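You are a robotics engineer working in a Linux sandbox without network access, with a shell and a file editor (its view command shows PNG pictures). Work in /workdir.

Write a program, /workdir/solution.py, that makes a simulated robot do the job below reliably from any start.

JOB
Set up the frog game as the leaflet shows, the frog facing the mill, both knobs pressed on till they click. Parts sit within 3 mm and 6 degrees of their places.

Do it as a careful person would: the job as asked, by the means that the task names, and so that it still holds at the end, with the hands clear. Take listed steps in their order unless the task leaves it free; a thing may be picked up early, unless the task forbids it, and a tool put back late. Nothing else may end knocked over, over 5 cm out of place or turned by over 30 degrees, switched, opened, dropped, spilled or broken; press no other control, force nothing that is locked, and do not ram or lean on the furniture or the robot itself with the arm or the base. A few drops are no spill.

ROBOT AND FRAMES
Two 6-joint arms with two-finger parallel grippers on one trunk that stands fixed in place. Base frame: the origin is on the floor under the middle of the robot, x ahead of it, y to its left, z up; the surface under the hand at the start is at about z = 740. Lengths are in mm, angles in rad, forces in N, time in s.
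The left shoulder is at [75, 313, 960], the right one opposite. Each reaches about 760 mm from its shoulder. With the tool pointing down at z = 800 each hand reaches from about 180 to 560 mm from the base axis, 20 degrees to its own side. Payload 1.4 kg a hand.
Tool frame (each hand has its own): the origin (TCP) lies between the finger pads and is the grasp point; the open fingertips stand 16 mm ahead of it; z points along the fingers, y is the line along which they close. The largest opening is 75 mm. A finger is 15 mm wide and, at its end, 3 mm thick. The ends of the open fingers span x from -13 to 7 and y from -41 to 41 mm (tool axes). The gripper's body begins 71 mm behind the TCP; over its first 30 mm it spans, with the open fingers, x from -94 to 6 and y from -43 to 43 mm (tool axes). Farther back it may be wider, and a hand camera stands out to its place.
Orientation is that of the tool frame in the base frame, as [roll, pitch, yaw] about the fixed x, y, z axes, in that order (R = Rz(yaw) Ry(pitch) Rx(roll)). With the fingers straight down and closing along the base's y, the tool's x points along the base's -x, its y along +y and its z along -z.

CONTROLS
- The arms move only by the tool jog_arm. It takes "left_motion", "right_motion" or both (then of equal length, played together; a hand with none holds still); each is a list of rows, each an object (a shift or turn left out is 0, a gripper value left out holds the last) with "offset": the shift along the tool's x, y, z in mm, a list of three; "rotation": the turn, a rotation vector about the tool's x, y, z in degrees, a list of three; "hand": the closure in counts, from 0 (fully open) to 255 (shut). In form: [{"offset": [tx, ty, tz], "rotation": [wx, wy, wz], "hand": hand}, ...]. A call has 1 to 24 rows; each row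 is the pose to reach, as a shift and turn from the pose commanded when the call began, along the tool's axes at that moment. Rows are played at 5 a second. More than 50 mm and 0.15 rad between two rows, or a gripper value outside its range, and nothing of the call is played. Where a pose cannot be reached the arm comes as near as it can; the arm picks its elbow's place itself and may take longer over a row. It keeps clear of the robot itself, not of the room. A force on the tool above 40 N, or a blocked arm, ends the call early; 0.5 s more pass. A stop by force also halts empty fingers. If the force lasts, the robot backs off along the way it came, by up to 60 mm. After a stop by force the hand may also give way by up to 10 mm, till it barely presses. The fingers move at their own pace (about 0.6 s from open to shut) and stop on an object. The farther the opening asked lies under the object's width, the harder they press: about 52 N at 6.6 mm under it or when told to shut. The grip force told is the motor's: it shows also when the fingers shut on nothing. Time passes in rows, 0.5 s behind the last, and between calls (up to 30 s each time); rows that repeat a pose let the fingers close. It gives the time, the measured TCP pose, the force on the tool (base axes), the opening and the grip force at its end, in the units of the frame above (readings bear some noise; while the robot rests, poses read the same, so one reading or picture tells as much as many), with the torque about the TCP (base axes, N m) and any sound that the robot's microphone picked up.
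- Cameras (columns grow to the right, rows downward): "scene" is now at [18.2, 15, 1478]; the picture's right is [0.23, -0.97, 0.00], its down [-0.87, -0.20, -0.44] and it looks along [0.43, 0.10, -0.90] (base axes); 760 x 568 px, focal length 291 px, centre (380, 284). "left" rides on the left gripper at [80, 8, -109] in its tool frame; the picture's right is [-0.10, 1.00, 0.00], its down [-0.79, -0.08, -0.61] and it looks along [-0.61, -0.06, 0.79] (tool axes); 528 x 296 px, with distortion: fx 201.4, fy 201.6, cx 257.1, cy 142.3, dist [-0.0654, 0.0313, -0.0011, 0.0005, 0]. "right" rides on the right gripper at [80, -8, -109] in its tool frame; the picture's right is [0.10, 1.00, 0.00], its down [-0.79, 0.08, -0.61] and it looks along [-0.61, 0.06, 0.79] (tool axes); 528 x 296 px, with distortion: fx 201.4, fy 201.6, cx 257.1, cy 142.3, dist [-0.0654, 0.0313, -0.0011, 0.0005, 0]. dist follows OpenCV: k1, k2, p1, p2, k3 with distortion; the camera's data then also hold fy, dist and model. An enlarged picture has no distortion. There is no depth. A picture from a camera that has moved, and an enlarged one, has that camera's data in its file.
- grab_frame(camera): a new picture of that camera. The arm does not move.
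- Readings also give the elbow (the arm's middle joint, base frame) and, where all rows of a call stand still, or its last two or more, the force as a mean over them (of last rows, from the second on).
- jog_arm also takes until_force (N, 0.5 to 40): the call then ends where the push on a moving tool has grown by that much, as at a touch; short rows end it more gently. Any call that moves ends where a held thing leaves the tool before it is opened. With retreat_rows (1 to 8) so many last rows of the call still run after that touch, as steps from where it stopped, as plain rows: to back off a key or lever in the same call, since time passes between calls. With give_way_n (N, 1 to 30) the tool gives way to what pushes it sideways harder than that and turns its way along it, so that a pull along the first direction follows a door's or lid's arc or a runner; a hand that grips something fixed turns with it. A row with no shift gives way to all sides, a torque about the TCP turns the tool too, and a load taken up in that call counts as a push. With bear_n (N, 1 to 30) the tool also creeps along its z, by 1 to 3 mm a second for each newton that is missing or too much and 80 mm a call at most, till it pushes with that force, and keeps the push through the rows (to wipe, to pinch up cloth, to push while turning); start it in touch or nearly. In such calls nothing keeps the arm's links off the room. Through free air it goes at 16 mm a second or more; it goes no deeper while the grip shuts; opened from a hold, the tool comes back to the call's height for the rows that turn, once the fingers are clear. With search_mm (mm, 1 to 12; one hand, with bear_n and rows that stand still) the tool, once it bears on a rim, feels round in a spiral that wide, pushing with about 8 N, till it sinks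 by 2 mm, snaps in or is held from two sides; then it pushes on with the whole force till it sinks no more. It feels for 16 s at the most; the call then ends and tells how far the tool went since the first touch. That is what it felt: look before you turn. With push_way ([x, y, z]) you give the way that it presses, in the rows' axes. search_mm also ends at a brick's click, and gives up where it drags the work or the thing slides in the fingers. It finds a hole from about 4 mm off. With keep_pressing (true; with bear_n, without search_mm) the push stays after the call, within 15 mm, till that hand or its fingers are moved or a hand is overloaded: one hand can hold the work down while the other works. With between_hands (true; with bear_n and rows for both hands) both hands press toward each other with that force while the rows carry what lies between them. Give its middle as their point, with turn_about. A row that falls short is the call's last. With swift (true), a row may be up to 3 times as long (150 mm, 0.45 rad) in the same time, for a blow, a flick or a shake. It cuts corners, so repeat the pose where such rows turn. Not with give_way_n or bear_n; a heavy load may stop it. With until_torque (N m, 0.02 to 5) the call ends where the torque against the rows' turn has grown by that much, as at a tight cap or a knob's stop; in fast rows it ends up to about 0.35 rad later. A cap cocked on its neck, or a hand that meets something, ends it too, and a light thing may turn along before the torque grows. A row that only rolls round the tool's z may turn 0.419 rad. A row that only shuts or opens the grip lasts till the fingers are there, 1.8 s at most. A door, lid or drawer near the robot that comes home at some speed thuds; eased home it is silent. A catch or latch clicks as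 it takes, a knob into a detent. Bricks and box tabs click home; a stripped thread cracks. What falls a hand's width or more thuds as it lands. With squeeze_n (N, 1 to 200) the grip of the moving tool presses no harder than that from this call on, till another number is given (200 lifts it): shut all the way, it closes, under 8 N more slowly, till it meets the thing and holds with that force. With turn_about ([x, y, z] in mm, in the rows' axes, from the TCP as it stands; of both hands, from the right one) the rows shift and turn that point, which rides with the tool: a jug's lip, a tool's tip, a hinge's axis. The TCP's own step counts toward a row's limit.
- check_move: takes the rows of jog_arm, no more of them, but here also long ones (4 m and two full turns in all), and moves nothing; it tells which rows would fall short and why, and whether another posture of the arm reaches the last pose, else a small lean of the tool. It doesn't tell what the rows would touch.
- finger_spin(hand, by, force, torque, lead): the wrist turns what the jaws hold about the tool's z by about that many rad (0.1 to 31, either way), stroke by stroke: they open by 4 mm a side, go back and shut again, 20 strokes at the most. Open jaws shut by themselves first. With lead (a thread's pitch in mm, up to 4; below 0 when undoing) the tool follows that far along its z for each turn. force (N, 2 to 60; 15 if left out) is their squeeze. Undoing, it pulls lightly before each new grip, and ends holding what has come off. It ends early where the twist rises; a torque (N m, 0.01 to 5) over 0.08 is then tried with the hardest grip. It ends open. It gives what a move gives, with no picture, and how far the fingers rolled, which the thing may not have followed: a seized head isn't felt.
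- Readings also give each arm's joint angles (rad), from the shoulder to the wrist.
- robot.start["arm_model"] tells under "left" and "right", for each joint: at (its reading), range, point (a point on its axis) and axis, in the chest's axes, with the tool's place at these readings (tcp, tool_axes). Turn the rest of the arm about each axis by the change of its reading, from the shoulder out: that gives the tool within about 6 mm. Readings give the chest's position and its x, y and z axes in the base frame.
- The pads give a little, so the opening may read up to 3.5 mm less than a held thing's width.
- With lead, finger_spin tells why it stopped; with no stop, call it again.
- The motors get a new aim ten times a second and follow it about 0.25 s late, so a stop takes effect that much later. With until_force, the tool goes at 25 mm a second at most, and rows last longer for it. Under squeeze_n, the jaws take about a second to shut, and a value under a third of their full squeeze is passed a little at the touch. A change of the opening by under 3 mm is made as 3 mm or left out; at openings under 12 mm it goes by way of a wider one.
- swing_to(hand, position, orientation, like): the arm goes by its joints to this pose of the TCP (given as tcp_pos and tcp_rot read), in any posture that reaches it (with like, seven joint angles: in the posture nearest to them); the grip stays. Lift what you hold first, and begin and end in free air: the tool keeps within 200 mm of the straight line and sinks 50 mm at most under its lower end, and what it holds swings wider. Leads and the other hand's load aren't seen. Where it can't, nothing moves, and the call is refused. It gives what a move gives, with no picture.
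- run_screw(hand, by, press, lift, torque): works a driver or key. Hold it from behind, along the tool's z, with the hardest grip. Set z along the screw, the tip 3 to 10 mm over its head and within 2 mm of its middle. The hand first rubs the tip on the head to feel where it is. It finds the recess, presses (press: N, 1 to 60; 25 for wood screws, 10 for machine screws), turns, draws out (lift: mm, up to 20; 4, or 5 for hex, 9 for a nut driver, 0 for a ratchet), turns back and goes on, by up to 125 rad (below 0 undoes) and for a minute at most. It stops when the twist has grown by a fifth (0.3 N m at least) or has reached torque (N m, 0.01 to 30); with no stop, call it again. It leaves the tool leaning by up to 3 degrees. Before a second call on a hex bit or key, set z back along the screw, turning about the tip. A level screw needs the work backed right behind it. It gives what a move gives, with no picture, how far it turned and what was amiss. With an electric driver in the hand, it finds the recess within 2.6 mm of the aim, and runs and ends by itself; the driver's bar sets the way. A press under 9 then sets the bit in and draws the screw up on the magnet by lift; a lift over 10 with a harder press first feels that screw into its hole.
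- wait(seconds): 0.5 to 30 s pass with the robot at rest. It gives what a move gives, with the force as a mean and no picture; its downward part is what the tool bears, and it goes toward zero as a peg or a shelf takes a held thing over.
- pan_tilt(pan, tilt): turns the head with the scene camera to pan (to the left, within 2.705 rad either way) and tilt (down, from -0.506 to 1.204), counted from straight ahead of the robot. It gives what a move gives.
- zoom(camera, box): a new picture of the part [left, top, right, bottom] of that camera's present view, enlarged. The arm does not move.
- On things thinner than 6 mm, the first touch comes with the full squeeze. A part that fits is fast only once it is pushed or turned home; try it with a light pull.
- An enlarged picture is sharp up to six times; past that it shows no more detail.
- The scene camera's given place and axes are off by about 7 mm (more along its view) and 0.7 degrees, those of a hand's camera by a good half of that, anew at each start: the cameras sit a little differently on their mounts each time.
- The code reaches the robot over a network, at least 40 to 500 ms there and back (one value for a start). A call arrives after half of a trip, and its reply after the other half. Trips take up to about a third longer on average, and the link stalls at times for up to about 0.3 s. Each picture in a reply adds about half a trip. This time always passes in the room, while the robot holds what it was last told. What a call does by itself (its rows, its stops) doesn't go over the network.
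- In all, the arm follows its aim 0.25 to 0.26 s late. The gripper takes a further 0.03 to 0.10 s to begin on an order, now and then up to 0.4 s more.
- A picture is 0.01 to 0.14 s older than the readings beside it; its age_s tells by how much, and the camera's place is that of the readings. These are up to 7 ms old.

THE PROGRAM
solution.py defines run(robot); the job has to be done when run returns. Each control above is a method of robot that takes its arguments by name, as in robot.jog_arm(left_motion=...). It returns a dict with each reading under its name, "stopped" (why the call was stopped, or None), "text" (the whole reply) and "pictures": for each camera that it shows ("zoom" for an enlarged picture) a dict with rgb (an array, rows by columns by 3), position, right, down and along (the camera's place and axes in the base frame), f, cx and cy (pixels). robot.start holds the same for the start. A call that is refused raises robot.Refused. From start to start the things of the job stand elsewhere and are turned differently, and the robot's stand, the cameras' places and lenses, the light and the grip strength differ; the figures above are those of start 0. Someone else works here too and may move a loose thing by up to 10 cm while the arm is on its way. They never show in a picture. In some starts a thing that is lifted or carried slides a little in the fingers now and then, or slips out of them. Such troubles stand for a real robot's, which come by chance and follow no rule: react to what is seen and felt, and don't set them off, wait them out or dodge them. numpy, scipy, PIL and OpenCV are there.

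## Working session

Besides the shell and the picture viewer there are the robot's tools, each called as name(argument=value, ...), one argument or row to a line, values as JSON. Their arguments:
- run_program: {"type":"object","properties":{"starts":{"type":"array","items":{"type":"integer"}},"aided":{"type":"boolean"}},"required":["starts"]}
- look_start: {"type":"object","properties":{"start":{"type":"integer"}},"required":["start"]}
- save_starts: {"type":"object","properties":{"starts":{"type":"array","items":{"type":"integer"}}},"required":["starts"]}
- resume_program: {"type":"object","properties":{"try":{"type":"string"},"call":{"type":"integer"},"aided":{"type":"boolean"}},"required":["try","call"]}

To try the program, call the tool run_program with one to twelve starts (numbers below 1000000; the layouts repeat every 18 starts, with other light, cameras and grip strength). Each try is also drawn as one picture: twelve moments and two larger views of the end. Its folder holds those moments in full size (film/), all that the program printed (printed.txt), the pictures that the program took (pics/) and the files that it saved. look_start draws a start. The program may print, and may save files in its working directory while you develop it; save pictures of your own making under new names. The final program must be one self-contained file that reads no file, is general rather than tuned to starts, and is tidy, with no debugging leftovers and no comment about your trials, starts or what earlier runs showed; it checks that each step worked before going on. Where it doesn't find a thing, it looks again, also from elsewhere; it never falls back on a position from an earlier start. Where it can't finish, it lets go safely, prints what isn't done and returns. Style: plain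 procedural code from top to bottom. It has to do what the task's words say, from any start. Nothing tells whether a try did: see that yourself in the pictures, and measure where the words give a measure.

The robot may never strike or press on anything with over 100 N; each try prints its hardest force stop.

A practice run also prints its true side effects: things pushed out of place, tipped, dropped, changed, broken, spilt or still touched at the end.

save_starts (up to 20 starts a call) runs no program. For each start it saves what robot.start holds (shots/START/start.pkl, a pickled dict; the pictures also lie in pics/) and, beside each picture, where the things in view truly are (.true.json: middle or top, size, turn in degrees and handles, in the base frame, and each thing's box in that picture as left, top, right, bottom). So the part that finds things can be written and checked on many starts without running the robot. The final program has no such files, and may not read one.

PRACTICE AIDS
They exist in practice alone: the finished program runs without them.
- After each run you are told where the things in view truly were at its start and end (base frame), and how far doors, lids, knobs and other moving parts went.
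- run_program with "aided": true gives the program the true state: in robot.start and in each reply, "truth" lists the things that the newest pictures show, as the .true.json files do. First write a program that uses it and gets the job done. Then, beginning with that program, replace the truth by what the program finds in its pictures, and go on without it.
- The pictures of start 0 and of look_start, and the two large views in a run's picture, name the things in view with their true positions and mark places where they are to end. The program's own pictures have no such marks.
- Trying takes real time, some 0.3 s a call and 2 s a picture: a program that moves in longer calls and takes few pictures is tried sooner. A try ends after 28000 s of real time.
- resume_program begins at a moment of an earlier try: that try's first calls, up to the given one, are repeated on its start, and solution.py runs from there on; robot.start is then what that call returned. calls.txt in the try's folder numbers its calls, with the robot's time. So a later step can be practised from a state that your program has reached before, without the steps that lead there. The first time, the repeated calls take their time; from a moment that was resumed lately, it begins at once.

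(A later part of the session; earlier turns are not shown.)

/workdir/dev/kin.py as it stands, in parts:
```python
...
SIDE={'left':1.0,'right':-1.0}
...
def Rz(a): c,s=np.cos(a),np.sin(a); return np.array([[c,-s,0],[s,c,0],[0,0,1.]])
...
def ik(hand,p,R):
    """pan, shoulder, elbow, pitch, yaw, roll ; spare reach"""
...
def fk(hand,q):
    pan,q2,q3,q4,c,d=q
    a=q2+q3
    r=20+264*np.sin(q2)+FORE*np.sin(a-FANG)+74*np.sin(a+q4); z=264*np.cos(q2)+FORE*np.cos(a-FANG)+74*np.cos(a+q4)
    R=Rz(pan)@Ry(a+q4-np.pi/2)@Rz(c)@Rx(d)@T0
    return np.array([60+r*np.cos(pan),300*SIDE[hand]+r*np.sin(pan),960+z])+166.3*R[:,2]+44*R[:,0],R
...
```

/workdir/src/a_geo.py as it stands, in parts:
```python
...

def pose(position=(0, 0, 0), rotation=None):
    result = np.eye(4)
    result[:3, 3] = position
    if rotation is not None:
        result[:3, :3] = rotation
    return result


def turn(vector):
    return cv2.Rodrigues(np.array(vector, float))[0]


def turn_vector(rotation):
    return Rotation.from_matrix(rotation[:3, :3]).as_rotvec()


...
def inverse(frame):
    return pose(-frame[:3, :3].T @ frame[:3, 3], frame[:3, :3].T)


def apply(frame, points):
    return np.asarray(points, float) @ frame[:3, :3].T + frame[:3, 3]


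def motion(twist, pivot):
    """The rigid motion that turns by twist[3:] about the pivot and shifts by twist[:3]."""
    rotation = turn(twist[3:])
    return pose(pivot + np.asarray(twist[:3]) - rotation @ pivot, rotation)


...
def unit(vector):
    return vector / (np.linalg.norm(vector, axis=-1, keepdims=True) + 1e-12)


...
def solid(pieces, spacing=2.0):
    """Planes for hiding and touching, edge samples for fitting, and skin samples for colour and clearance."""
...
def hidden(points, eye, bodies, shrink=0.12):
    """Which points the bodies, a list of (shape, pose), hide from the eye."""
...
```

View /workdir/dev/m.png

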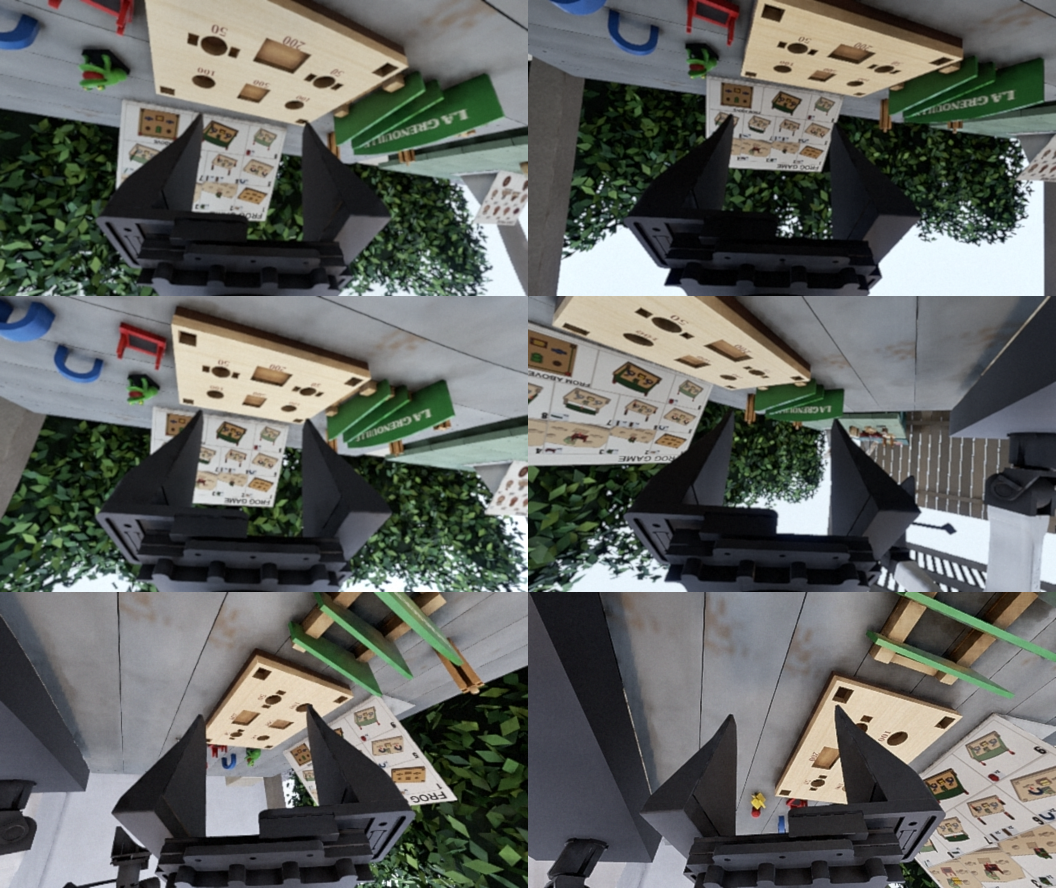

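```bash
cd /workdir; cat > src/c_vis.py <<'EOF'
# ---------------------------------------------------------------- pictures and fitting

def view_of(picture):
    axes = np.column_stack([picture["right"], picture["down"], picture["along"]])
    left, _, right = np.linalg.svd(axes)
    rgb = cv2.GaussianBlur(np.asarray(picture["rgb"], np.float32) / 255, (0, 0), 0.7)
    return {"rgb": rgb, "pose": pose(picture["position"], left @ right), "f": picture["f"],
            "centre": np.array([picture["cx"], picture["cy"]]) - 0.5, "size": np.array(rgb.shape[1::-1]), "maps": {}}


def project(view, points):
    local = (np.asarray(points, float) - view["pose"][:3, 3]) @ view["pose"][:3, :3]
    depth = np.maximum(local[..., 2:], 1.0)
    return view["centre"] + view["f"] * local[..., :2] / depth, local[..., 2]


def in_picture(view, points, margin=3):
    pixels, depth = project(view, points)
    return (depth > 15) & (pixels > margin).all(axis=-1) & (pixels < view["size"] - 1 - margin).all(axis=-1)


def on_level(view, pixels, height):
    """Where the rays through these pixels meet a level plane."""
    flat = (np.asarray(pixels, float) - view["centre"]) / view["f"]
    rays = np.concatenate([flat, np.ones(flat.shape[:-1] + (1,))], axis=-1) @ view["pose"][:3, :3].T
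    eye = view["pose"][:3, 3]
    return eye + rays * (height - eye[2]) / np.minimum(rays[..., 2:], -1e-3)


def sample(image, pixels):
    grid = np.asarray(pixels, np.float32).reshape(-1, pixels.shape[-2], 2)
    values = cv2.remap(image, grid, None, cv2.INTER_LINEAR, borderMode=cv2.BORDER_REPLICATE)
    return values.reshape(pixels.shape[:-1] + image.shape[2:])


def ramp(value, low, high):
    return np.clip((value - low) / (high - low), 0, 1)


def likeness(view, colour):
    """How much each pixel looks like a colour, from 0 to 1."""
    if colour not in view["maps"]:
        r, g, b = np.moveaxis(view["rgb"], 2, 0)
        top = np.maximum(np.maximum(r, g), b) + 0.04
        if colour == "red":
            value = ramp((r - np.maximum(g, b)) / top, 0.25, 0.5) * ramp(np.abs(g - b) / top, 0.24, 0.14)
        elif colour == "green":
            value = ramp((g - np.maximum(r, b)) / top, 0.06, 0.2)
        elif colour == "blue":
            value = ramp((b - r) / top, 0.25, 0.5) * ramp((b - g) / top, 0.08, 0.2)
        elif colour == "yellow":
            value = ramp((g - b) / top, 0.33, 0.52) * ramp(g / (r + 0.02), 0.62, 0.74) * ramp((r - g) / top, -0.1, -0.02)
        elif colour == "brown":
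            value = ramp((r - b) / top, 0.25, 0.45) * ramp((r - g) / top, 0.1, 0.2) * ramp((g - b) / top, 0.03, 0.12)
        elif colour == "pale":
            value = ramp((r - b) / top, 0.03, 0.13) * ramp(r, 0.3, 0.75)
        else:
            value = ramp(top, 0.42, 0.16)
        view["maps"][colour] = value.astype(np.float32)
    return view["maps"][colour]


def seen_edges(view, shape, frame, others, most=400):
    """Visible edge samples: points, unit normals in the picture, and whether each is on the outline (normal outward)."""
    edges, eye = shape["edges"], view["pose"][:3, 3]
    sight = unit(apply(inverse(frame), eye) - edges[:, :3])
    one, two = np.sum(edges[:, 6:9] * sight, axis=1), np.sum(edges[:, 9:] * sight, axis=1)
    sharp = np.sum(edges[:, 6:9] * edges[:, 9:], axis=1) < 0.75
    outline = one * two < 0
    if "rim" in shape:
        keep, outline = one > 0.05, np.ones(len(edges), bool)
    else:
        keep = outline | (sharp & (np.minimum(one, two) > 0.08))
    points = apply(frame, edges[:, :3])
    keep = np.flatnonzero(keep & in_picture(view, points))
    keep = keep[::1 + len(keep) // (2 * most)]
    points, edges, outline = points[keep], edges[keep], outline[keep]
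    pixels, depth = project(view, points)
    along = project(view, points + 0.1 * edges[:, 3:6] @ frame[:3, :3].T)[0] - pixels
    normals = unit(along[:, ::-1] * [1, -1])
    outward = edges[:, 9:] if "rim" in shape else edges[:, 6:9] + edges[:, 9:]
    normals *= np.sign(np.sum(normals * (project(view, points + 0.1 * outward @ frame[:3, :3].T)[0] - pixels), axis=1))[:, None]
    keep = np.linalg.norm(along, axis=1) * depth / view["f"] > 0.025
    keep &= ~hidden(points, eye, others, shrink=-0.7)
    if "rim" not in shape:
        keep &= ~hidden(points, eye, [(shape, frame)])
        beyond = points + (normals @ view["pose"][:3, :2].T) * 0.8
        outline &= ~hidden(beyond + unit(beyond - eye) * 300, eye, [(shape, frame)])
    keep = np.flatnonzero(keep)
    keep = keep[np.linspace(0, len(keep) - 1, min(most, len(keep))).astype(int)]
    return points[keep], normals[keep], outline[keep]


def pixel_rates(view, points, pivot):
    """How the points' pixels change with a twist about the pivot: (points, 2, 6)."""
    axes = view["pose"][:3, :3]
    local = (points - view["pose"][:3, 3]) @ axes
    shift = view["f"] / local[:, 2, None, None] * (axes.T[None, :2] - local[:, :2, None] / local[:, 2, None, None] * axes[:, 2])
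    return np.concatenate([shift, np.cross((points - pivot)[:, None], shift)], axis=2)


def slope_maps(view, colour, blur):
    """Per pixel at this blur: the slope of the colour's likeness, and how edges run (twice their normal's angle)."""
    key = (colour, blur)
    if key not in view["maps"]:
        if "runs" not in view["maps"]:
            level = view["rgb"].mean(axis=2) + 0.12
            dx, dy = (cv2.Sobel(view["rgb"], -1, *order, scale=1 / 8) / level[..., None] for order in ((1, 0), (0, 1)))
            runs = np.dstack([np.sum(dx * dx - dy * dy, axis=2), np.sum(2 * dx * dy, axis=2)])
            view["maps"]["runs"] = runs / (np.linalg.norm(runs, axis=2, keepdims=True) + 0.006)
        soft = cv2.GaussianBlur(likeness(view, colour), (0, 0), blur)
        slope = np.dstack([cv2.Sobel(soft, -1, *order, scale=-2.5 * blur / 8) for order in ((1, 0), (0, 1))])
        view["maps"][key] = np.dstack([slope, cv2.GaussianBlur(view["maps"]["runs"], (0, 0), blur) * (0.3 + 0.12 * blur)])
    return view["maps"][key]


def rough_fit(views, bodies, spread, pivot):
    """Annealed random search for the twist that lays the bodies' edges on the pictures' edges."""
    dice = np.random.default_rng(1)
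    terms = []
    for view, others in views:
        for shape, frame in bodies:
            rest = others + [body for body in bodies if body[1] is not frame]
            points, normals, outline = seen_edges(view, shape, frame, rest, 160)
            if len(points) > 3:
                doubled = np.c_[normals[:, 0] ** 2 - normals[:, 1] ** 2, 2 * normals[:, 0] * normals[:, 1]]
                terms.append((view, shape["colour"], points, np.c_[normals * outline[:, None], doubled].astype(np.float32)))
    if not terms:
        return np.zeros(6)
    reach = max(np.sqrt(np.mean(np.sum((pixel_rates(t[0], t[2], pivot) @ spread) ** 2, axis=(1, 2)))) for t in terms)
    blurs = [b for b in (12.0, 8.0, 5.0, 3.0, 2.0) if b < reach / 2.2] + [1.3]
    trials = dice.normal(size=(1500, 6)) * dice.uniform(0.2, 1.3, (1500, 1))
    for blur in blurs:
        for step in (1.0, 0.45):
            twists = trials @ spread.T
            rotations = Rotation.from_rotvec(twists[:, 3:]).as_matrix()
            score = 0
            for view, colour, points, directions in terms:
                moved = (points - pivot) @ rotations.transpose(0, 2, 1) + (pivot + twists[:, None, :3])
                values = sample(slope_maps(view, colour, blur), project(view, moved)[0])
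                score = score + np.einsum("tpk,pk->t", values, directions)
            score = score / sum(len(t[2]) for t in terms) - 0.004 * np.sum(trials ** 2, axis=1)
            best = trials[np.argsort(-score)[:25]]
            # New trials scatter widely in the directions that hardly move the pixels.
            rates = np.vstack([(pixel_rates(t[0], t[2], pivot) @ spread).reshape(-1, 6) for t in terms])
            scatter = np.linalg.cholesky(np.linalg.inv(rates.T @ rates / len(rates) / (0.5 * step * blur) ** 2 + 4 * np.eye(6)))
            trials = np.vstack([best, np.repeat(best, 16, axis=0) + dice.normal(size=(400, 6)) @ scatter.T])
    return spread @ best[0]


def edge_offsets(view, shape, pixels, normals, outline, reach):
    """Along each normal, the three strongest edges: their offsets in pixels and their strengths."""
    steps = np.arange(-reach - 1, reach + 1.01, 0.5)
    line = pixels[:, None] + steps[:, None] * normals[:, None]
    along = (normals[:, ::-1] * [1, -1])[:, None]
    colours = sum(sample(view["rgb"], line + k * along) for k in (-1.5, 0, 1.5)) / 3
    change = colours[:, 2:] - colours[:, :-2]
    size = np.linalg.norm(change, axis=2)
    contrast = size / (colours[:, 1:-1].mean(axis=2) + 0.12)
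    strength = contrast ** 2 / (contrast ** 2 + 0.06 ** 2)
    like = likeness(view, shape["colour"])
    fall = sample(like, line - 2 * normals[:, None]) - sample(like, line + 2 * normals[:, None])
    strength *= np.where(outline[:, None], np.clip(0.45 + 1.2 * fall[:, 1:-1], 0.05, 1), 0.7)
    before, here, after = size[:, :-2], size[:, 1:-1], size[:, 2:]
    strength = strength[:, 1:-1] * ((here > before) & (here >= after))
    offsets = steps[2:-2] + 0.25 * np.clip((before - after) / np.minimum(before + after - 2 * here, -1e-9), -1, 1)
    order = np.argsort(-strength, axis=1)[:, :3]
    return np.take_along_axis(offsets, order, 1), np.take_along_axis(strength, order, 1)


def fit(views, bodies, spread, pivot, rough=True):
    """Moves the bodies together till their edges lie on those of the views, a list of (view, bodies in the way).

    spread (6 x 6) turns unit noise into the twists about the pivot that are to be expected.
    Returns the motion, the share of edge samples that found their edge, and the twist's covariance.
    """
    twist = rough_fit(views, bodies, spread, pivot) if rough else np.zeros(6)
    prior = np.linalg.inv(spread @ spread.T)
    share, knowledge = 0.0, prior
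    for reach, widths in ((5, (2.5, 1.8, 1.3)), (3, (1.2, 0.9, 0.7)), (3, (0.7, 0.6, 0.6))):
        moved = [(shape, motion(twist, pivot) @ frame) for shape, frame in bodies]
        rates, offsets, strengths, weights = [], [], [], []
        for view, others in views:
            for shape, frame in moved:
                points, normals, outline = seen_edges(view, shape, frame, others + [b for b in moved if b[1] is not frame])
                if len(points):
                    found = edge_offsets(view, shape, project(view, points)[0], normals, outline, reach)
                    rates.append(np.einsum("pk,pkj->pj", normals, pixel_rates(view, points, pivot + twist[:3])))
                    offsets.append(found[0])
                    strengths.append(found[1])
                    weights.append(np.full(len(points), min(1.0, 60 / len(points))))
        if sum(map(len, rates)) < 12:
            return np.eye(4), 0.0, np.linalg.inv(prior)
        rates, offsets, strengths, weights = map(np.concatenate, (rates, offsets, strengths, weights))
        change = np.zeros(6)
        for width in np.repeat(widths, 2):
            misses = offsets - (rates @ change)[:, None]
            belief = strengths * np.exp(-0.5 * (misses / width) ** 2)
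            belief /= belief.sum(axis=1, keepdims=True) + 0.12
            weight = weights / min(width, 1.0) ** 2
            knowledge = prior + rates.T @ (rates * (weight * belief.sum(axis=1))[:, None])
            change = np.linalg.solve(knowledge, rates.T @ (weight * np.sum(belief * offsets, axis=1)) - prior @ twist)
        twist = np.r_[twist[:3] + change[:3], turn_vector(turn(change[3:]) @ turn(twist[3:]))]
        misses = offsets - (rates @ change)[:, None]
        share = np.mean(np.max(np.minimum(2.5 * strengths, 1) * np.exp(-0.5 * (misses / 0.9) ** 2), axis=1))
    return motion(twist, pivot), share, np.linalg.inv(knowledge)


def spread_of(shift, degrees, frame=None):
    """Expected shifts and turns along a frame's axes (those of the base if there is none)."""
    axes = np.eye(3) if frame is None else frame[:3, :3]
    return np.kron(np.eye(2), axes) * np.r_[np.ones(3) * shift, np.ones(3) * np.radians(degrees)]

EOF
cat > src/b_parts.py <<'EOF'
# ---------------------------------------------------------------- the game's parts

BOARD_HEIGHT = 34.0
BOARD_HALF = (122.0, 162.0)
POST_SOCKETS = [(x, y) for x in (102.0, -102.0) for y in (142.0, -142.0)]


def board_shape():
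    """The board, its origin in the middle of its top, x toward its back. Its edges are the rims of that top."""
    shape = solid([box((-BOARD_HALF[0], BOARD_HALF[0]), (-BOARD_HALF[1], BOARD_HALF[1]), (-BOARD_HEIGHT, 0))], 6)
    square = np.array([(1, 1), (-1, 1), (-1, -1), (1, -1)])
    angles = np.arange(24) * np.pi / 12
    rims = [(square * BOARD_HALF)[::-1], square * (26.7, 22.7) + (44, 0), square * (22.7, 32.7) + (-58, 0)]
    rims += [square * 12.6 + centre for centre in POST_SOCKETS]
    rims += [square * (9.7, 6.7) + (-40, y) for y in (-112, -60, 60, 112)]
    rims += [np.c_[np.cos(angles), np.sin(angles)] * radius + (x, y) for x, radius in ((45, 19.2), (-40, 17.2)) for y in (-86, 86)]
    edges = []
    for rim in rims:
        for a, b in zip(rim, np.roll(rim, -1, axis=0)):
            length, along = np.linalg.norm(b - a), unit(b - a)
            count = max(1, int(length / (6 if length > 100 else 2.5)))
            edges += [np.r_[a + (b - a) * (n + 0.5) / count, 0, along, 0, UP, -along[1], along[0], 0] for n in range(count)]
    shape.update(edges=np.array(edges), rim=True, colour="pale")
    return shape


BOARD = board_shape()

EOF
cat > dev/lib.py <<'EOF'
import glob,sys,pickle,json,time
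import numpy as np
np.set_printoptions(precision=2,suppress=True,linewidth=200)
for _f in sorted(glob.glob('/workdir/src/[a-y]_*.py')): exec(compile(open(_f).read(),_f,'exec'))
def pic_of(r): return list(r['pictures'].values())[0]
def load_pic(path):
    j=json.load(open(path[:-4]+'.json')); j={k:(np.array(v) if isinstance(v,list) else v) for k,v in j.items()}
    j['rgb']=cv2.imread(path)[...,::-1]; return j
def undist(p):
    if 'dist' not in p: return p
    K=np.array([[p['f'],0,p['cx']-.5],[0,p['fy'],p['cy']-.5],[0,0,1]]); K2=K.copy(); K2[1,1]=p['f']
    q=dict(p); q['rgb']=cv2.undistort(np.ascontiguousarray(p['rgb']),K,np.array(p['dist']),None,K2); return q
def draw(view,bodies,others=[],scale=2,crop=None,raw=None):
    im=(np.clip(view['rgb'],0,1)**0.8*255).astype(np.uint8)[...,::-1]
    im=cv2.resize(im,None,fx=scale,fy=scale,interpolation=cv2.INTER_CUBIC); allp=[]
    for sh,fr in bodies:
        P,n,o=seen_edges(view,sh,fr,others+[b for b in bodies if b[1] is not fr],1500)
        if not len(P): continue
        U=(project(view,P)[0]+.5)*scale-.5; allp.append(U)
        for u,oo in zip(U,o): cv2.circle(im,(int(u[0]*16),int(u[1]*16)),12,(255,255,0) if oo else (255,0,255),-1,cv2.LINE_AA,4)
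    if crop and allp:
        U=np.vstack(allp); c=(U.min(0)+U.max(0))/2
        im=cv2.getRectSubPix(im,crop,(float(int(c[0])),float(int(c[1]))))
    return im
def sheet(ims,cols,path='/workdir/dev/m.png',w=None):
    if w: ims=[cv2.resize(i,(w,int(i.shape[0]*w/i.shape[1])),interpolation=cv2.INTER_AREA) for i in ims]
    H=max(i.shape[0] for i in ims);W=max(i.shape[1] for i in ims)
    out=np.zeros((H*((len(ims)+cols-1)//cols),W*cols,3),np.uint8)
    for k,i in enumerate(ims): out[k//cols*H:k//cols*H+i.shape[0],k%cols*W:k%cols*W+i.shape[1]]=i
    cv2.imwrite(path,out)
def tcp_of(r,h): return pose(r[h+'_tcp_pos'],Rotation.from_euler('xyz',r[h+'_tcp_rot']).as_matrix())
EOF
cat > dev/v1.py <<'EOF'
from lib import *
B=pose((550,-15,774))
grip=solid([box((-94,6),(-60,60),(-110,-60)),np.vstack([box((-8,8),(36,42),(16,16)),box((-60,6),(36,62),(-65,-65))]),np.vstack([box((-8,8),(-42,-36),(16,16)),box((-60,6),(-62,-36),(-65,-65))])])
out={}
for s in (1,2,3):
    st,S,D=pickle.load(open(f'/workdir/runs/006_start{s}/data.pkl','rb'))
    v=view_of(pic_of(S[0])); t0=time.time()
    M,sh,C=fit([(v,[])],[(BOARD,B)],spread_of(7,0.7),v['pose'][:3,3])
    T=inverse(M)@v['pose']; print('scene',sh,T[:3,3]-v['pose'][:3,3],np.degrees(turn_vector(inverse(M))),np.sqrt(np.diag(C)),time.time()-t0)
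    ims=[]
    for i,(h,r,z,cmd) in enumerate(D):
        v=view_of(undist(pic_of(z))); X=tcp_of(r,h); t0=time.time()
        M,sh,C=fit([(v,[(grip,X)])],[(BOARD,B)],spread_of(6,3.5),X[:3,3])
        Y=inverse(M)@X
        if s==1: print(i,h,'%.2f'%sh,Y[:3,3]-X[:3,3],np.degrees(turn_vector(inverse(M))),np.sqrt(np.diag(C))[:3],'%.2f'%(time.time()-t0))
        out.setdefault((s,h),[]).append((X,Y,np.array(r[h+'_joint angles']),sh,C,inverse(X)@v['pose'],r))
        ims.append(draw(v,[(BOARD,M@B)],[(grip,X)],1))
    if s==1: sheet(ims[:6]+ims[26:32],3)
pickle.dump(out,open('/workdir/dev/cal.pkl','wb'))
EOF
cd dev; python3 v1.py
```

```text
scene 0.8954334157803032 [3.66 2.18 5.06] [-1.07  0.32  0.35] [0.91 1.62 1.01 0.   0.   0.  ] 0.3881261348724365
0 right 0.85 [-4.97  2.19  2.59] [ 0.48 -0.66  0.54] [0.54 0.76 0.68] 0.15
1 right 0.85 [-4.94  2.48  2.13] [ 0.53 -0.82  0.72] [1.1  0.87 1.12] 0.14
2 right 0.84 [-4.64  2.63  1.9 ] [ 0.61 -0.72  0.6 ] [0.86 1.26 1.08] 0.13
3 right 0.83 [-5.19 -0.79  1.83] [ 0.19 -0.93  0.44] [0.88 1.23 1.02] 0.16
4 right 0.85 [-4.13  2.05  1.68] [ 0.58 -0.53  0.39] [0.54 0.9  0.59] 0.14
5 right 0.84 [-3.62  0.59  1.73] [ 0.28 -0.93  0.1 ] [0.79 0.68 0.95] 0.13
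6 right 0.85 [-4.38  1.84  1.78] [ 0.23 -0.82  0.38] [0.61 0.53 0.79] 0.14
7 right 0.86 [-1.66  2.68  1.81] [ 0.78 -0.9   0.24] [1.23 1.14 1.33] 0.14
8 right 0.85 [-5.32  2.29  2.98] [ 0.26 -0.85  0.41] [0.72 0.69 0.85] 0.11
9 right 0.84 [-5.34  1.88  1.32] [ 0.48 -0.6   0.49] [0.86 1.14 0.99] 0.11
10 right 0.86 [-5.04  1.23  1.44] [ 0.37 -0.73  0.45] [0.47 0.76 0.86] 0.14
11 right 0.84 [-2.7   0.49  1.8 ] [ 0.36 -0.91  0.25] [1.3  0.95 2.23] 0.12
12 right 0.83 [-2.24  2.68  1.92] [ 0.65 -0.94  0.1 ] [0.96 0.99 1.39] 0.11
13 right 0.86 [-3.4   1.21  1.55] [ 0.48 -0.76  0.13] [0.49 0.68 0.55] 0.12
14 right 0.87 [-2.14  1.3  -0.  ] [ 0.71 -1.06 -0.01] [0.69 1.34 1.58] 0.11
15 right 0.84 [-4.35  1.84  1.28] [ 0.48 -0.79  0.57] [1.02 0.85 1.17] 0.12
16 right 0.85 [-3.84 -0.54  2.4 ] [ 0.16 -0.93  0.19] [0.68 0.66 1.33] 0.12
17 right 0.84 [-2.62  2.48  1.7 ] [ 0.56 -0.95  0.61] [1.52 0.97 1.77] 0.12
18 right 0.89 [0.45 1.91 1.41] [ 0.59 -1.3   0.05] [0.48 0.82 0.61] 0.14
19 right 0.87 [-3.81  3.53  0.75] [ 0.72 -0.6   0.31] [0.61 1.35 0.8 ] 0.12
20 right 0.86 [-0.13  2.25  1.48] [ 0.59 -1.18  0.04] [0.52 0.87 0.69] 0.12
21 right 0.85 [-4.48  2.44  1.07] [ 0.64 -0.6   0.51] [0.95 1.33 0.92] 0.11
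22 right 0.85 [-3.13  3.9   1.9 ] [ 0.82 -0.76  0.53] [0.84 1.08 0.89] 0.14
23 right 0.85 [-3.23  0.94  2.09] [ 0.36 -0.98  0.33] [1.09 0.74 1.77] 0.12
24 right 0.85 [-4.1   0.19  1.5 ] [ 0.1  -0.67  0.12] [0.5  0.53 0.5 ] 0.12
25 right 0.85 [-2.99  3.41 -0.3 ] [ 0.62 -0.84  0.23] [0.72 1.54 1.27] 0.11
26 left 0.88 [-4.15 -5.67  9.21] [-0.68 -3.75 -1.64] [0.82 1.1  1.06] 0.12
27 left 0.91 [-8.96 -7.6   0.29] [-1.13 -1.49 -1.45] [0.93 1.19 1.08] 0.12
28 left 0.91 [-3.26 -5.65  5.03] [-0.83 -3.23 -1.62] [0.51 0.8  0.73] 0.12
29 left 0.92 [1.33 0.3  5.53] [-0.13 -4.29 -1.6 ] [0.7  0.5  0.83] 0.14
30 left 0.87 [ 2.31 -2.44  5.05] [-0.3  -4.83 -1.65] [1.34 1.49 2.3 ] 0.12
31 left 0.92 [ 0.24 -7.19 -0.04] [-2.03 -3.66 -1.99] [0.8  0.91 1.99] 0.09
32 left 0.91 [ 0.02 -4.46  7.17] [-0.73 -4.72 -1.52] [0.83 0.66 0.92] 0.13
33 left 0.91 [ 0.37 -1.67  1.  ] [-0.73 -3.95 -1.97] [0.93 0.61 1.59] 0.14
34 left 0.92 [-6.7  -7.48  0.29] [-1.76 -2.16 -1.85] [0.83 1.54 1.07] 0.12
35 left 0.91 [-9.02 -6.82 -1.77] [-1.29 -0.95 -0.8 ] [0.68 0.74 0.65] 0.12
36 left 0.91 [-4.45 -4.51  2.36] [-1.15 -2.43 -1.57] [0.42 0.59 0.57] 0.16
37 left 0.92 [-8.73 -5.98  4.08] [-0.58 -1.69 -1.14] [0.74 0.81 0.65] 0.12
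38 left 0.92 [-3.84 -4.83 -0.08] [-1.63 -2.98 -1.85] [0.61 1.13 0.97] 0.12
39 left 0.92 [-5.7  -4.03  0.95] [-1.9  -2.93 -1.78] [0.59 1.31 1.09] 0.13
40 left 0.91 [-4.24 -5.94  0.3 ] [-1.66 -2.67 -1.83] [0.77 1.52 1.32] 0.12
41 left 0.92 [-10.69  -7.77   0.72] [-0.81 -1.26 -1.2 ] [0.83 1.21 0.83] 0.11
42 left 0.92 [-7.16 -2.84  5.11] [-1.09 -3.84 -1.77] [0.89 1.01 0.59] 0.15
43 left 0.91 [-10.63  -9.26  -2.51] [-1.19 -1.18 -1.43] [1.21 1.38 1.41] 0.15
44 left 0.90 [-6.66 -6.34  5.93] [-0.72 -2.33 -1.44] [0.75 1.13 0.84] 0.14
45 left 0.92 [-0.05 -2.68 -0.94] [-1.22 -3.73 -1.69] [0.62 0.72 1.46] 0.13
46 left 0.90 [-0.78 -2.41  0.53] [-0.99 -3.6  -1.79] [0.74 0.64 1.21] 0.16
47 left 0.91 [ 1.52 -5.44  5.02] [-1.48 -4.51 -1.39] [0.58 0.62 0.92] 0.13
48 left 0.91 [-4.54 -8.23  3.19] [-1.21 -2.9  -1.86] [0.46 0.56 0.63] 0.16
49 left 0.91 [-6.73 -6.42  6.77] [-0.6  -2.85 -1.76] [0.54 0.78 0.63] 0.12
50 left 0.87 [ 1.96 -1.42  5.71] [-0.06 -4.71 -1.69] [1.64 1.96 2.58] 0.11
51 left 0.94 [ -2.01 -10.51   0.24] [-2.35 -3.09 -1.91] [0.5  0.8  1.12] 0.13
scene 0.9276792618471071 [ 3.23  3.34 -8.85] [-0.17 -0.63 -0.26] [0.89 1.55 0.97 0.   0.   0.  ] 0.3088803291320801
scene 0.9456240594320513 [-7.09  5.5   7.23] [ 0.1  -0.53 -0.25] [0.85 1.5  0.96 0.   0.   0.  ] 0.30124664306640625
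```

View /workdir/dev/m.png

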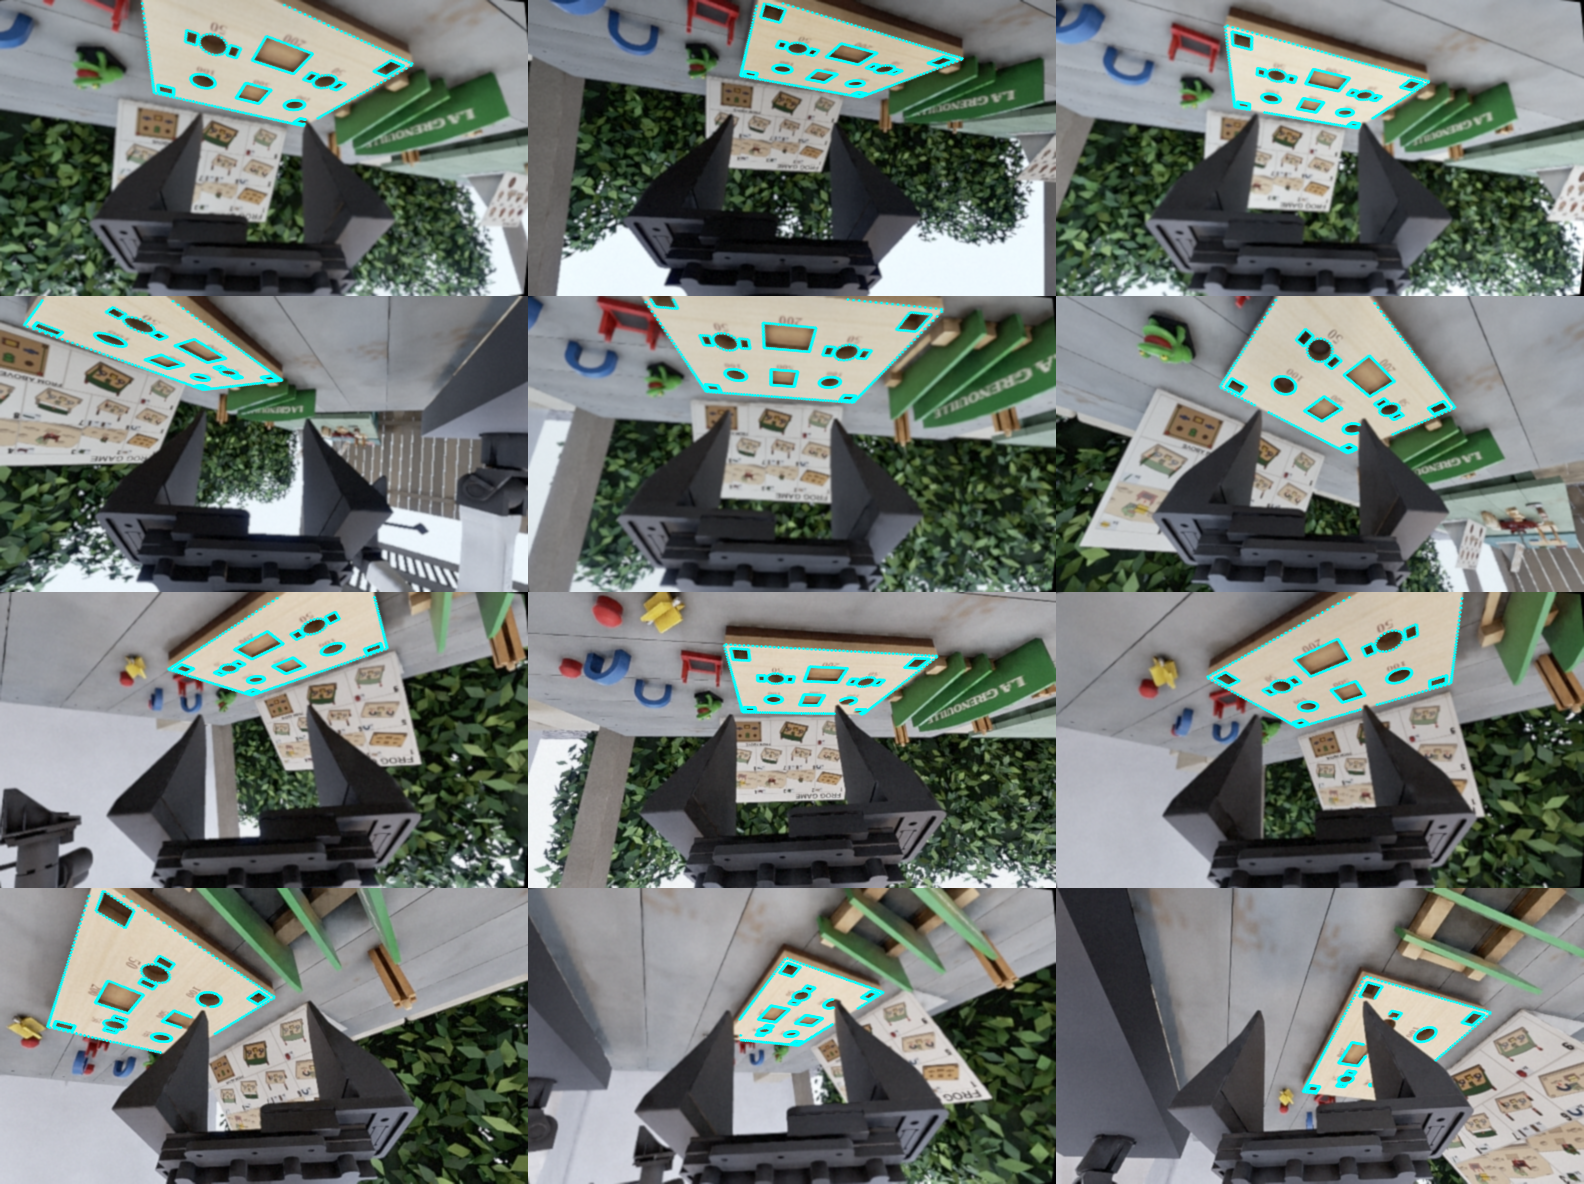

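```bash
cd /workdir/dev; cat > e1.py <<'EOF'
from lib import *
import kin
out=pickle.load(open('cal.pkl','rb'))
def jac(h,q):
    p,R=kin.fk(h,q); J=np.zeros((6,6))
    for i in range(6):
        d=q.copy(); d[i]+=1e-5; p2,R2=kin.fk(h,d); J[:,i]=np.r_[p2-p,Rotation.from_matrix(R2@R.T).as_rotvec()]/1e-5
    return J
def grav(h,q):
    def U(q):
        p,R=kin.fk(h,q); a=q[1]+q[2]
        z2=264*np.cos(q[1]); z3=z2+kin.FORE*np.cos(a-kin.FANG); w=p-166.3*R[:,2]-44*R[:,0]
        return 9.81e-3*(1.4*z2/2+1.0*(z2+z3)/2+0.45*(z3+w[2]-960)/2+0.4*(w[2]-960)+0.7*((w+R[:,2]*70)[2]-960))
    return np.array([(U(q+1e-5*e)-U(q))/1e-5 for e in np.eye(6)])
for key,L in out.items():
    h=key[1]; res={}
    for name in ('mount','off','off+flex','off+flex+scale','off+flex+sign','off+flex+dir','off+flex+sin'):
        A=[];b=[];W=[];qprev=None
        for X,Y,jq,sh,C,cam,r in L:
            q=kin.ik(h,X[:3,3],X[:3,:3])[0]; J=jac(h,q); g=grav(h,q); R=X[:3,:3]
            cols=[np.kron(np.eye(2),R)*[1,1,1,.01,.01,.01]]
            if 'off' in name: cols.append(J*.01)
            if 'flex' in name: cols.append((J*g)[:,1:5]*.01)
            if 'scale' in name: cols.append(J*q*.01)
            if 'sign' in name: cols.append((J*np.tanh(g/.1))[:,3:5]*.01)
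            if 'dir' in name: cols.append(J*np.sign(q-(qprev if qprev is not None else q))*.01)
            if 'sin' in name: cols+= [J*np.sin(q)*.01,J*np.cos(q)*.01]
            qprev=q
            A.append(np.hstack(cols)); b.append(np.r_[Y[:3,3]-X[:3,3],turn_vector(Y@inverse(X))]); W.append(np.linalg.inv(np.linalg.cholesky(C+np.diag([.1,.1,.1,1e-6,1e-6,1e-6]))))
        AA=np.vstack([w@a for w,a in zip(W,A)]); bb=np.concatenate([w@x for w,x in zip(W,b)])
        x=np.linalg.solve(AA.T@AA+np.eye(AA.shape[1])*.03,AA.T@bb)
        E=np.array([bi-a@x for a,bi in zip(A,b)])
        print(key,name,'rms mm',np.sqrt((E[:,:3]**2).mean(0)),'deg',np.degrees(np.sqrt((E[:,3:]**2).mean(0))), x.round(1) if name in('off+flex',) else '')
EOF
python3 e1.py
```

```text
(1, 'right') mount rms mm [0.8  0.84 1.4 ] deg [0.39 0.43 0.16] 
(1, 'right') off rms mm [0.89 1.1  1.04] deg [0.26 0.25 0.16] 
(1, 'right') off+flex rms mm [0.71 0.77 0.65] deg [0.16 0.18 0.17] [ 1.1  2.2 -0.  -0.3 -0.4 -0.7  0.1 -3.2  2.6 -1.6  0.   0.3 -0.2  0.2 -1.1 -4.5]
(1, 'right') off+flex+scale rms mm [0.53 0.74 0.61] deg [0.17 0.15 0.16] 
(1, 'right') off+flex+sign rms mm [0.7  0.75 0.66] deg [0.16 0.18 0.17] 
(1, 'right') off+flex+dir rms mm [0.64 0.72 0.56] deg [0.17 0.15 0.13] 
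(1, 'right') off+flex+sin rms mm [0.55 0.7  0.62] deg [0.16 0.14 0.16] 
(1, 'left') mount rms mm [4.96 4.54 4.82] deg [1.56 2.1  0.28] 
(1, 'left') off rms mm [2.7  2.6  2.66] deg [0.55 0.53 0.26] 
(1, 'left') off+flex rms mm [1.91 2.85 1.62] deg [0.5  0.45 0.33] [ 0.6  2.3 -2.6 -1.  -1.3  0.8 -1.2 -6.3  8.2 -7.3 -0.8  1.8 -0.3  0.5 -0.6 -2.4]
(1, 'left') off+flex+scale rms mm [1.61 2.25 1.8 ] deg [0.45 0.45 0.35] 
(1, 'left') off+flex+sign rms mm [1.89 2.85 1.53] deg [0.51 0.44 0.33] 
(1, 'left') off+flex+dir rms mm [1.49 2.72 1.69] deg [0.49 0.44 0.33] 
(1, 'left') off+flex+sin rms mm [1.58 2.18 1.8 ] deg [0.43 0.46 0.33] 
(2, 'right') mount rms mm [3.16 3.09 1.71] deg [0.93 0.51 0.5 ] 
(2, 'right') off rms mm [1.16 1.44 1.93] deg [0.19 0.26 0.21] 
(2, 'right') off+flex rms mm [0.76 1.36 1.36] deg [0.24 0.18 0.22] [-2.6  1.   3.7  0.1 -0.3 -0.4 -2.   1.6 -1.6  3.1  2.   0.1  0.  -0.1 -1.3 -2.5]
(2, 'right') off+flex+scale rms mm [0.83 1.03 1.29] deg [0.22 0.17 0.25] 
(2, 'right') off+flex+sign rms mm [0.76 1.35 1.36] deg [0.23 0.18 0.22] 
(2, 'right') off+flex+dir rms mm [0.77 1.22 1.29] deg [0.2  0.17 0.19] 
(2, 'right') off+flex+sin rms mm [0.86 0.99 1.23] deg [0.21 0.16 0.24] 
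(2, 'left') mount rms mm [1.74 1.94 1.58] deg [0.54 0.54 0.27] 
(2, 'left') off rms mm [0.74 1.28 1.17] deg [0.2  0.28 0.16] 
(2, 'left') off+flex rms mm [0.64 1.07 1.06] deg [0.17 0.21 0.14] [-2.9 -1.1 -0.9 -0.4 -0.5  1.2  1.   0.6 -2.4  1.2 -1.8  0.7  0.  -0.3 -0.6 -2.2]
(2, 'left') off+flex+scale rms mm [0.67 1.01 1.09] deg [0.17 0.21 0.17] 
(2, 'left') off+flex+sign rms mm [0.61 1.08 1.06] deg [0.17 0.2  0.14] 
(2, 'left') off+flex+dir rms mm [0.6  0.8  1.03] deg [0.17 0.19 0.16] 
(2, 'left') off+flex+sin rms mm [0.62 0.94 1.06] deg [0.17 0.19 0.15] 
(3, 'right') mount rms mm [1.13 1.57 1.36] deg [0.62 0.49 0.26] 
(3, 'right') off rms mm [1.06 1.33 0.89] deg [0.25 0.19 0.22] 
(3, 'right') off+flex rms mm [0.9  1.16 0.7 ] deg [0.2  0.17 0.22] [ 2.9  3.6  6.   0.1 -0.6 -2.5  0.8 -2.6  1.9 -1.9 -1.3 -0.9 -0.1  0.1 -1.  -3.6]
(3, 'right') off+flex+scale rms mm [0.95 1.11 0.7 ] deg [0.2  0.15 0.22] 
(3, 'right') off+flex+sign rms mm [0.92 1.12 0.73] deg [0.2  0.16 0.21] 
(3, 'right') off+flex+dir rms mm [0.8  1.03 0.65] deg [0.19 0.15 0.18] 
(3, 'right') off+flex+sin rms mm [0.99 1.04 0.76] deg [0.19 0.13 0.21] 
(3, 'left') mount rms mm [2.17 1.94 1.45] deg [0.64 0.44 0.27] 
(3, 'left') off rms mm [0.71 1.61 1.51] deg [0.25 0.34 0.21] 
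(3, 'left') off+flex rms mm [0.66 1.39 1.33] deg [0.26 0.27 0.19] [-1.6  0.9 -0.1 -0.9 -0.8 -0.1  0.8  1.3 -2.5  1.9 -0.1  0.3  0.  -0.2 -0.8 -1.6]
(3, 'left') off+flex+scale rms mm [0.75 1.19 1.39] deg [0.25 0.27 0.24] 
(3, 'left') off+flex+sign rms mm [0.64 1.4  1.33] deg [0.26 0.27 0.19] 
(3, 'left') off+flex+dir rms mm [0.66 1.07 1.3 ] deg [0.27 0.25 0.2 ] 
(3, 'left') off+flex+sin rms mm [0.7  1.05 1.33] deg [0.24 0.26 0.21] 
```

```bash
cd /workdir/dev; cat > e2.py <<'EOF'
exec(open('e1.py').read().split('for key,L')[0])
from scipy.optimize import least_squares
for key,L in out.items():
    h=key[1]
    Q=[kin.ik(h,X[:3,3],X[:3,:3])[0] for X,*_ in L]; G=[grav(h,q) for q in Q]
    Dq=[np.sign(Q[i]-Q[max(i-1,0)]) for i in range(len(Q))]
    W=[np.linalg.inv(np.linalg.cholesky(l[4]+np.diag([.1,.1,.1,1e-6,1e-6,1e-6]))) for l in L]
    for name in ('off','off flex','off flex base','off flex base dir','off flex base dir sign','off flex base len'):
        def errs(x):
            E=[]
            for q,g,d,l in zip(Q,G,Dq,L):
                dq=x[6:12]*.01
                if 'flex' in name: dq=dq+x[12:18]*g*.01
                if 'dir' in name: dq=dq+x[24:30]*d*.01
                if 'sign' in name: dq=dq+x[30:36]*np.tanh(g/.05)*.01
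                p,R=kin.fk(h,q+dq); P=pose(p,R)@motion(x[:6]*[1,1,1,.01,.01,.01],np.array([80,0,-109.]))
                if 'base' in name: P=motion(x[18:24]*[1,1,1,.003,.003,.003],np.array([60,300*kin.SIDE[h],960]))@P
                if 'len' in name: P[:3,3]+=x[36]*kin.Rz(q[0])@[np.sin(q[1]),0,np.cos(q[1])]+x[37]*kin.Rz(q[0])@[np.sin(q[1]+q[2]),0,np.cos(q[1]+q[2])]
                Y=l[1]; E.append(np.r_[Y[:3,3]-P[:3,3],turn_vector(Y@inverse(P))])
            return np.array(E)
        x=least_squares(lambda x:np.r_[np.einsum('nij,nj->ni',W,errs(x)).ravel(),x*.17],np.zeros(38),max_nfev=8).x
        E=errs(x)
        print(key,name,np.sqrt((E[:,:3]**2).mean(0)),np.degrees(np.sqrt((E[:,3:]**2).mean(0))),'chi %.2f'%np.sqrt((np.einsum('nij,nj->ni',W,E)**2).mean()))
        if name=='off flex base dir': print('    ',x[:30].round(1).reshape(5,6).tolist())
EOF
python3 e2.py
```

```text
(1, 'right') off [0.89 1.1  1.04] [0.26 0.25 0.16] chi 1.73
(1, 'right') off flex [0.71 0.77 0.65] [0.16 0.18 0.17] chi 1.35
(1, 'right') off flex base [0.51 0.6  0.39] [0.06 0.1  0.13] chi 1.04
(1, 'right') off flex base dir [0.42 0.49 0.34] [0.06 0.07 0.1 ] chi 0.81
     [[0.3, 0.9, -1.6, -0.4, 0.1, -0.6], [0.0, 0.4, -0.8, -1.5, 0.3, 0.5], [0.0, -0.1, -0.1, -0.6, -2.9, -0.0], [-4.5, -1.6, -2.2, 0.6, -5.1, 0.0], [-0.2, -0.0, -0.0, -0.0, -0.1, -0.1]]
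(1, 'right') off flex base dir sign [0.39 0.5  0.33] [0.05 0.06 0.1 ] chi 0.76
(1, 'right') off flex base len [0.47 0.6  0.39] [0.06 0.1  0.13] chi 1.04
(1, 'left') off [2.65 2.61 2.61] [0.55 0.5  0.28] chi 3.42
(1, 'left') off flex [1.86 2.87 1.56] [0.51 0.43 0.34] chi 2.72
(1, 'left') off flex base [0.57 0.63 0.47] [0.08 0.07 0.1 ] chi 1.00
(1, 'left') off flex base dir [0.45 0.52 0.53] [0.09 0.08 0.1 ] chi 0.72
     [[-1.2, 1.8, 0.9, -0.6, -0.3, 0.6], [0.3, 1.7, -2.1, -6.2, -1.3, 2.8], [0.0, -0.0, -0.4, -0.3, -0.9, 0.0], [-16.5, 0.6, 0.9, 0.2, -7.6, 0.1], [-0.1, -0.1, -0.0, -0.0, -0.3, -0.1]]
(1, 'left') off flex base dir sign [0.43 0.53 0.54] [0.09 0.07 0.09] chi 0.69
(1, 'left') off flex base len [0.56 0.63 0.47] [0.08 0.07 0.1 ] chi 0.99
(2, 'right') off [1.14 1.43 1.93] [0.19 0.26 0.22] chi 2.46
(2, 'right') off flex [0.75 1.36 1.36] [0.24 0.18 0.22] chi 2.13
(2, 'right') off flex base [0.47 0.61 0.45] [0.05 0.08 0.11] chi 1.02
(2, 'right') off flex base dir [0.42 0.46 0.34] [0.05 0.05 0.08] chi 0.71
     [[-1.1, 1.2, 3.0, 0.1, 0.2, -0.4], [-0.8, 1.0, -0.8, 2.5, 2.5, 1.2], [0.0, -0.0, -0.3, -0.5, -2.0, 0.0], [7.0, -2.5, -0.8, -1.1, -5.6, -0.2], [-0.2, -0.0, 0.0, -0.0, -0.1, -0.1]]
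(2, 'right') off flex base dir sign [0.37 0.46 0.34] [0.04 0.05 0.08] chi 0.65
(2, 'right') off flex base len [0.47 0.61 0.45] [0.05 0.07 0.11] chi 1.02
(2, 'left') off [0.73 1.29 1.17] [0.21 0.28 0.16] chi 1.81
(2, 'left') off flex [0.65 1.06 1.05] [0.17 0.21 0.14] chi 1.62
(2, 'left') off flex base [0.62 0.68 0.48] [0.09 0.1  0.1 ] chi 1.08
(2, 'left') off flex base dir [0.54 0.6  0.45] [0.07 0.09 0.1 ] chi 0.81
     [[-3.2, -0.5, -1.3, -0.2, -0.0, 1.0], [0.5, 0.3, -1.8, 0.8, -2.0, 0.3], [0.0, -0.0, -0.4, -0.3, -1.5, 0.0], [1.6, 0.6, -1.6, 0.8, -4.3, 0.2], [-0.1, -0.1, -0.0, -0.0, -0.2, -0.1]]
(2, 'left') off flex base dir sign [0.52 0.6  0.45] [0.06 0.08 0.1 ] chi 0.80
(2, 'left') off flex base len [0.61 0.68 0.5 ] [0.09 0.1  0.1 ] chi 1.08
(3, 'right') off [1.06 1.34 0.89] [0.26 0.2  0.23] chi 1.73
(3, 'right') off flex [0.9  1.15 0.72] [0.2  0.17 0.22] chi 1.48
(3, 'right') off flex base [0.52 0.68 0.4 ] [0.07 0.1  0.14] chi 1.16
(3, 'right') off flex base dir [0.41 0.54 0.32] [0.06 0.07 0.1 ] chi 0.78
     [[2.6, 0.6, 4.9, -0.3, -0.3, -2.2], [0.2, 0.7, -1.0, -2.2, -1.2, -1.4], [0.0, -0.0, -0.2, -0.4, -2.2, -0.0], [-5.9, 1.6, 0.2, -0.1, -3.9, 0.1], [-0.2, 0.0, 0.0, -0.1, -0.2, -0.1]]
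(3, 'right') off flex base dir sign [0.4  0.54 0.32] [0.06 0.07 0.1 ] chi 0.77
(3, 'right') off flex base len [0.52 0.67 0.38] [0.06 0.09 0.14] chi 1.16
(3, 'left') off [0.71 1.62 1.5 ] [0.25 0.34 0.21] chi 2.28
(3, 'left') off flex [0.66 1.39 1.33] [0.26 0.27 0.19] chi 2.11
(3, 'left') off flex base [0.51 0.64 0.52] [0.08 0.1  0.13] chi 1.16
(3, 'left') off flex base dir [0.42 0.54 0.53] [0.07 0.1  0.1 ] chi 0.89
     [[-2.0, 0.0, -0.5, -0.6, -0.1, -0.3], [0.1, 1.1, -1.3, 1.0, -0.5, -0.3], [-0.0, -0.0, -0.3, -0.4, -1.5, -0.0], [2.7, 0.9, -1.6, 0.5, -7.0, 0.0], [-0.1, -0.1, -0.1, -0.0, -0.2, -0.2]]
(3, 'left') off flex base dir sign [0.41 0.54 0.54] [0.07 0.09 0.1 ] chi 0.87
(3, 'left') off flex base len [0.49 0.64 0.51] [0.08 0.1  0.13] chi 1.14
```

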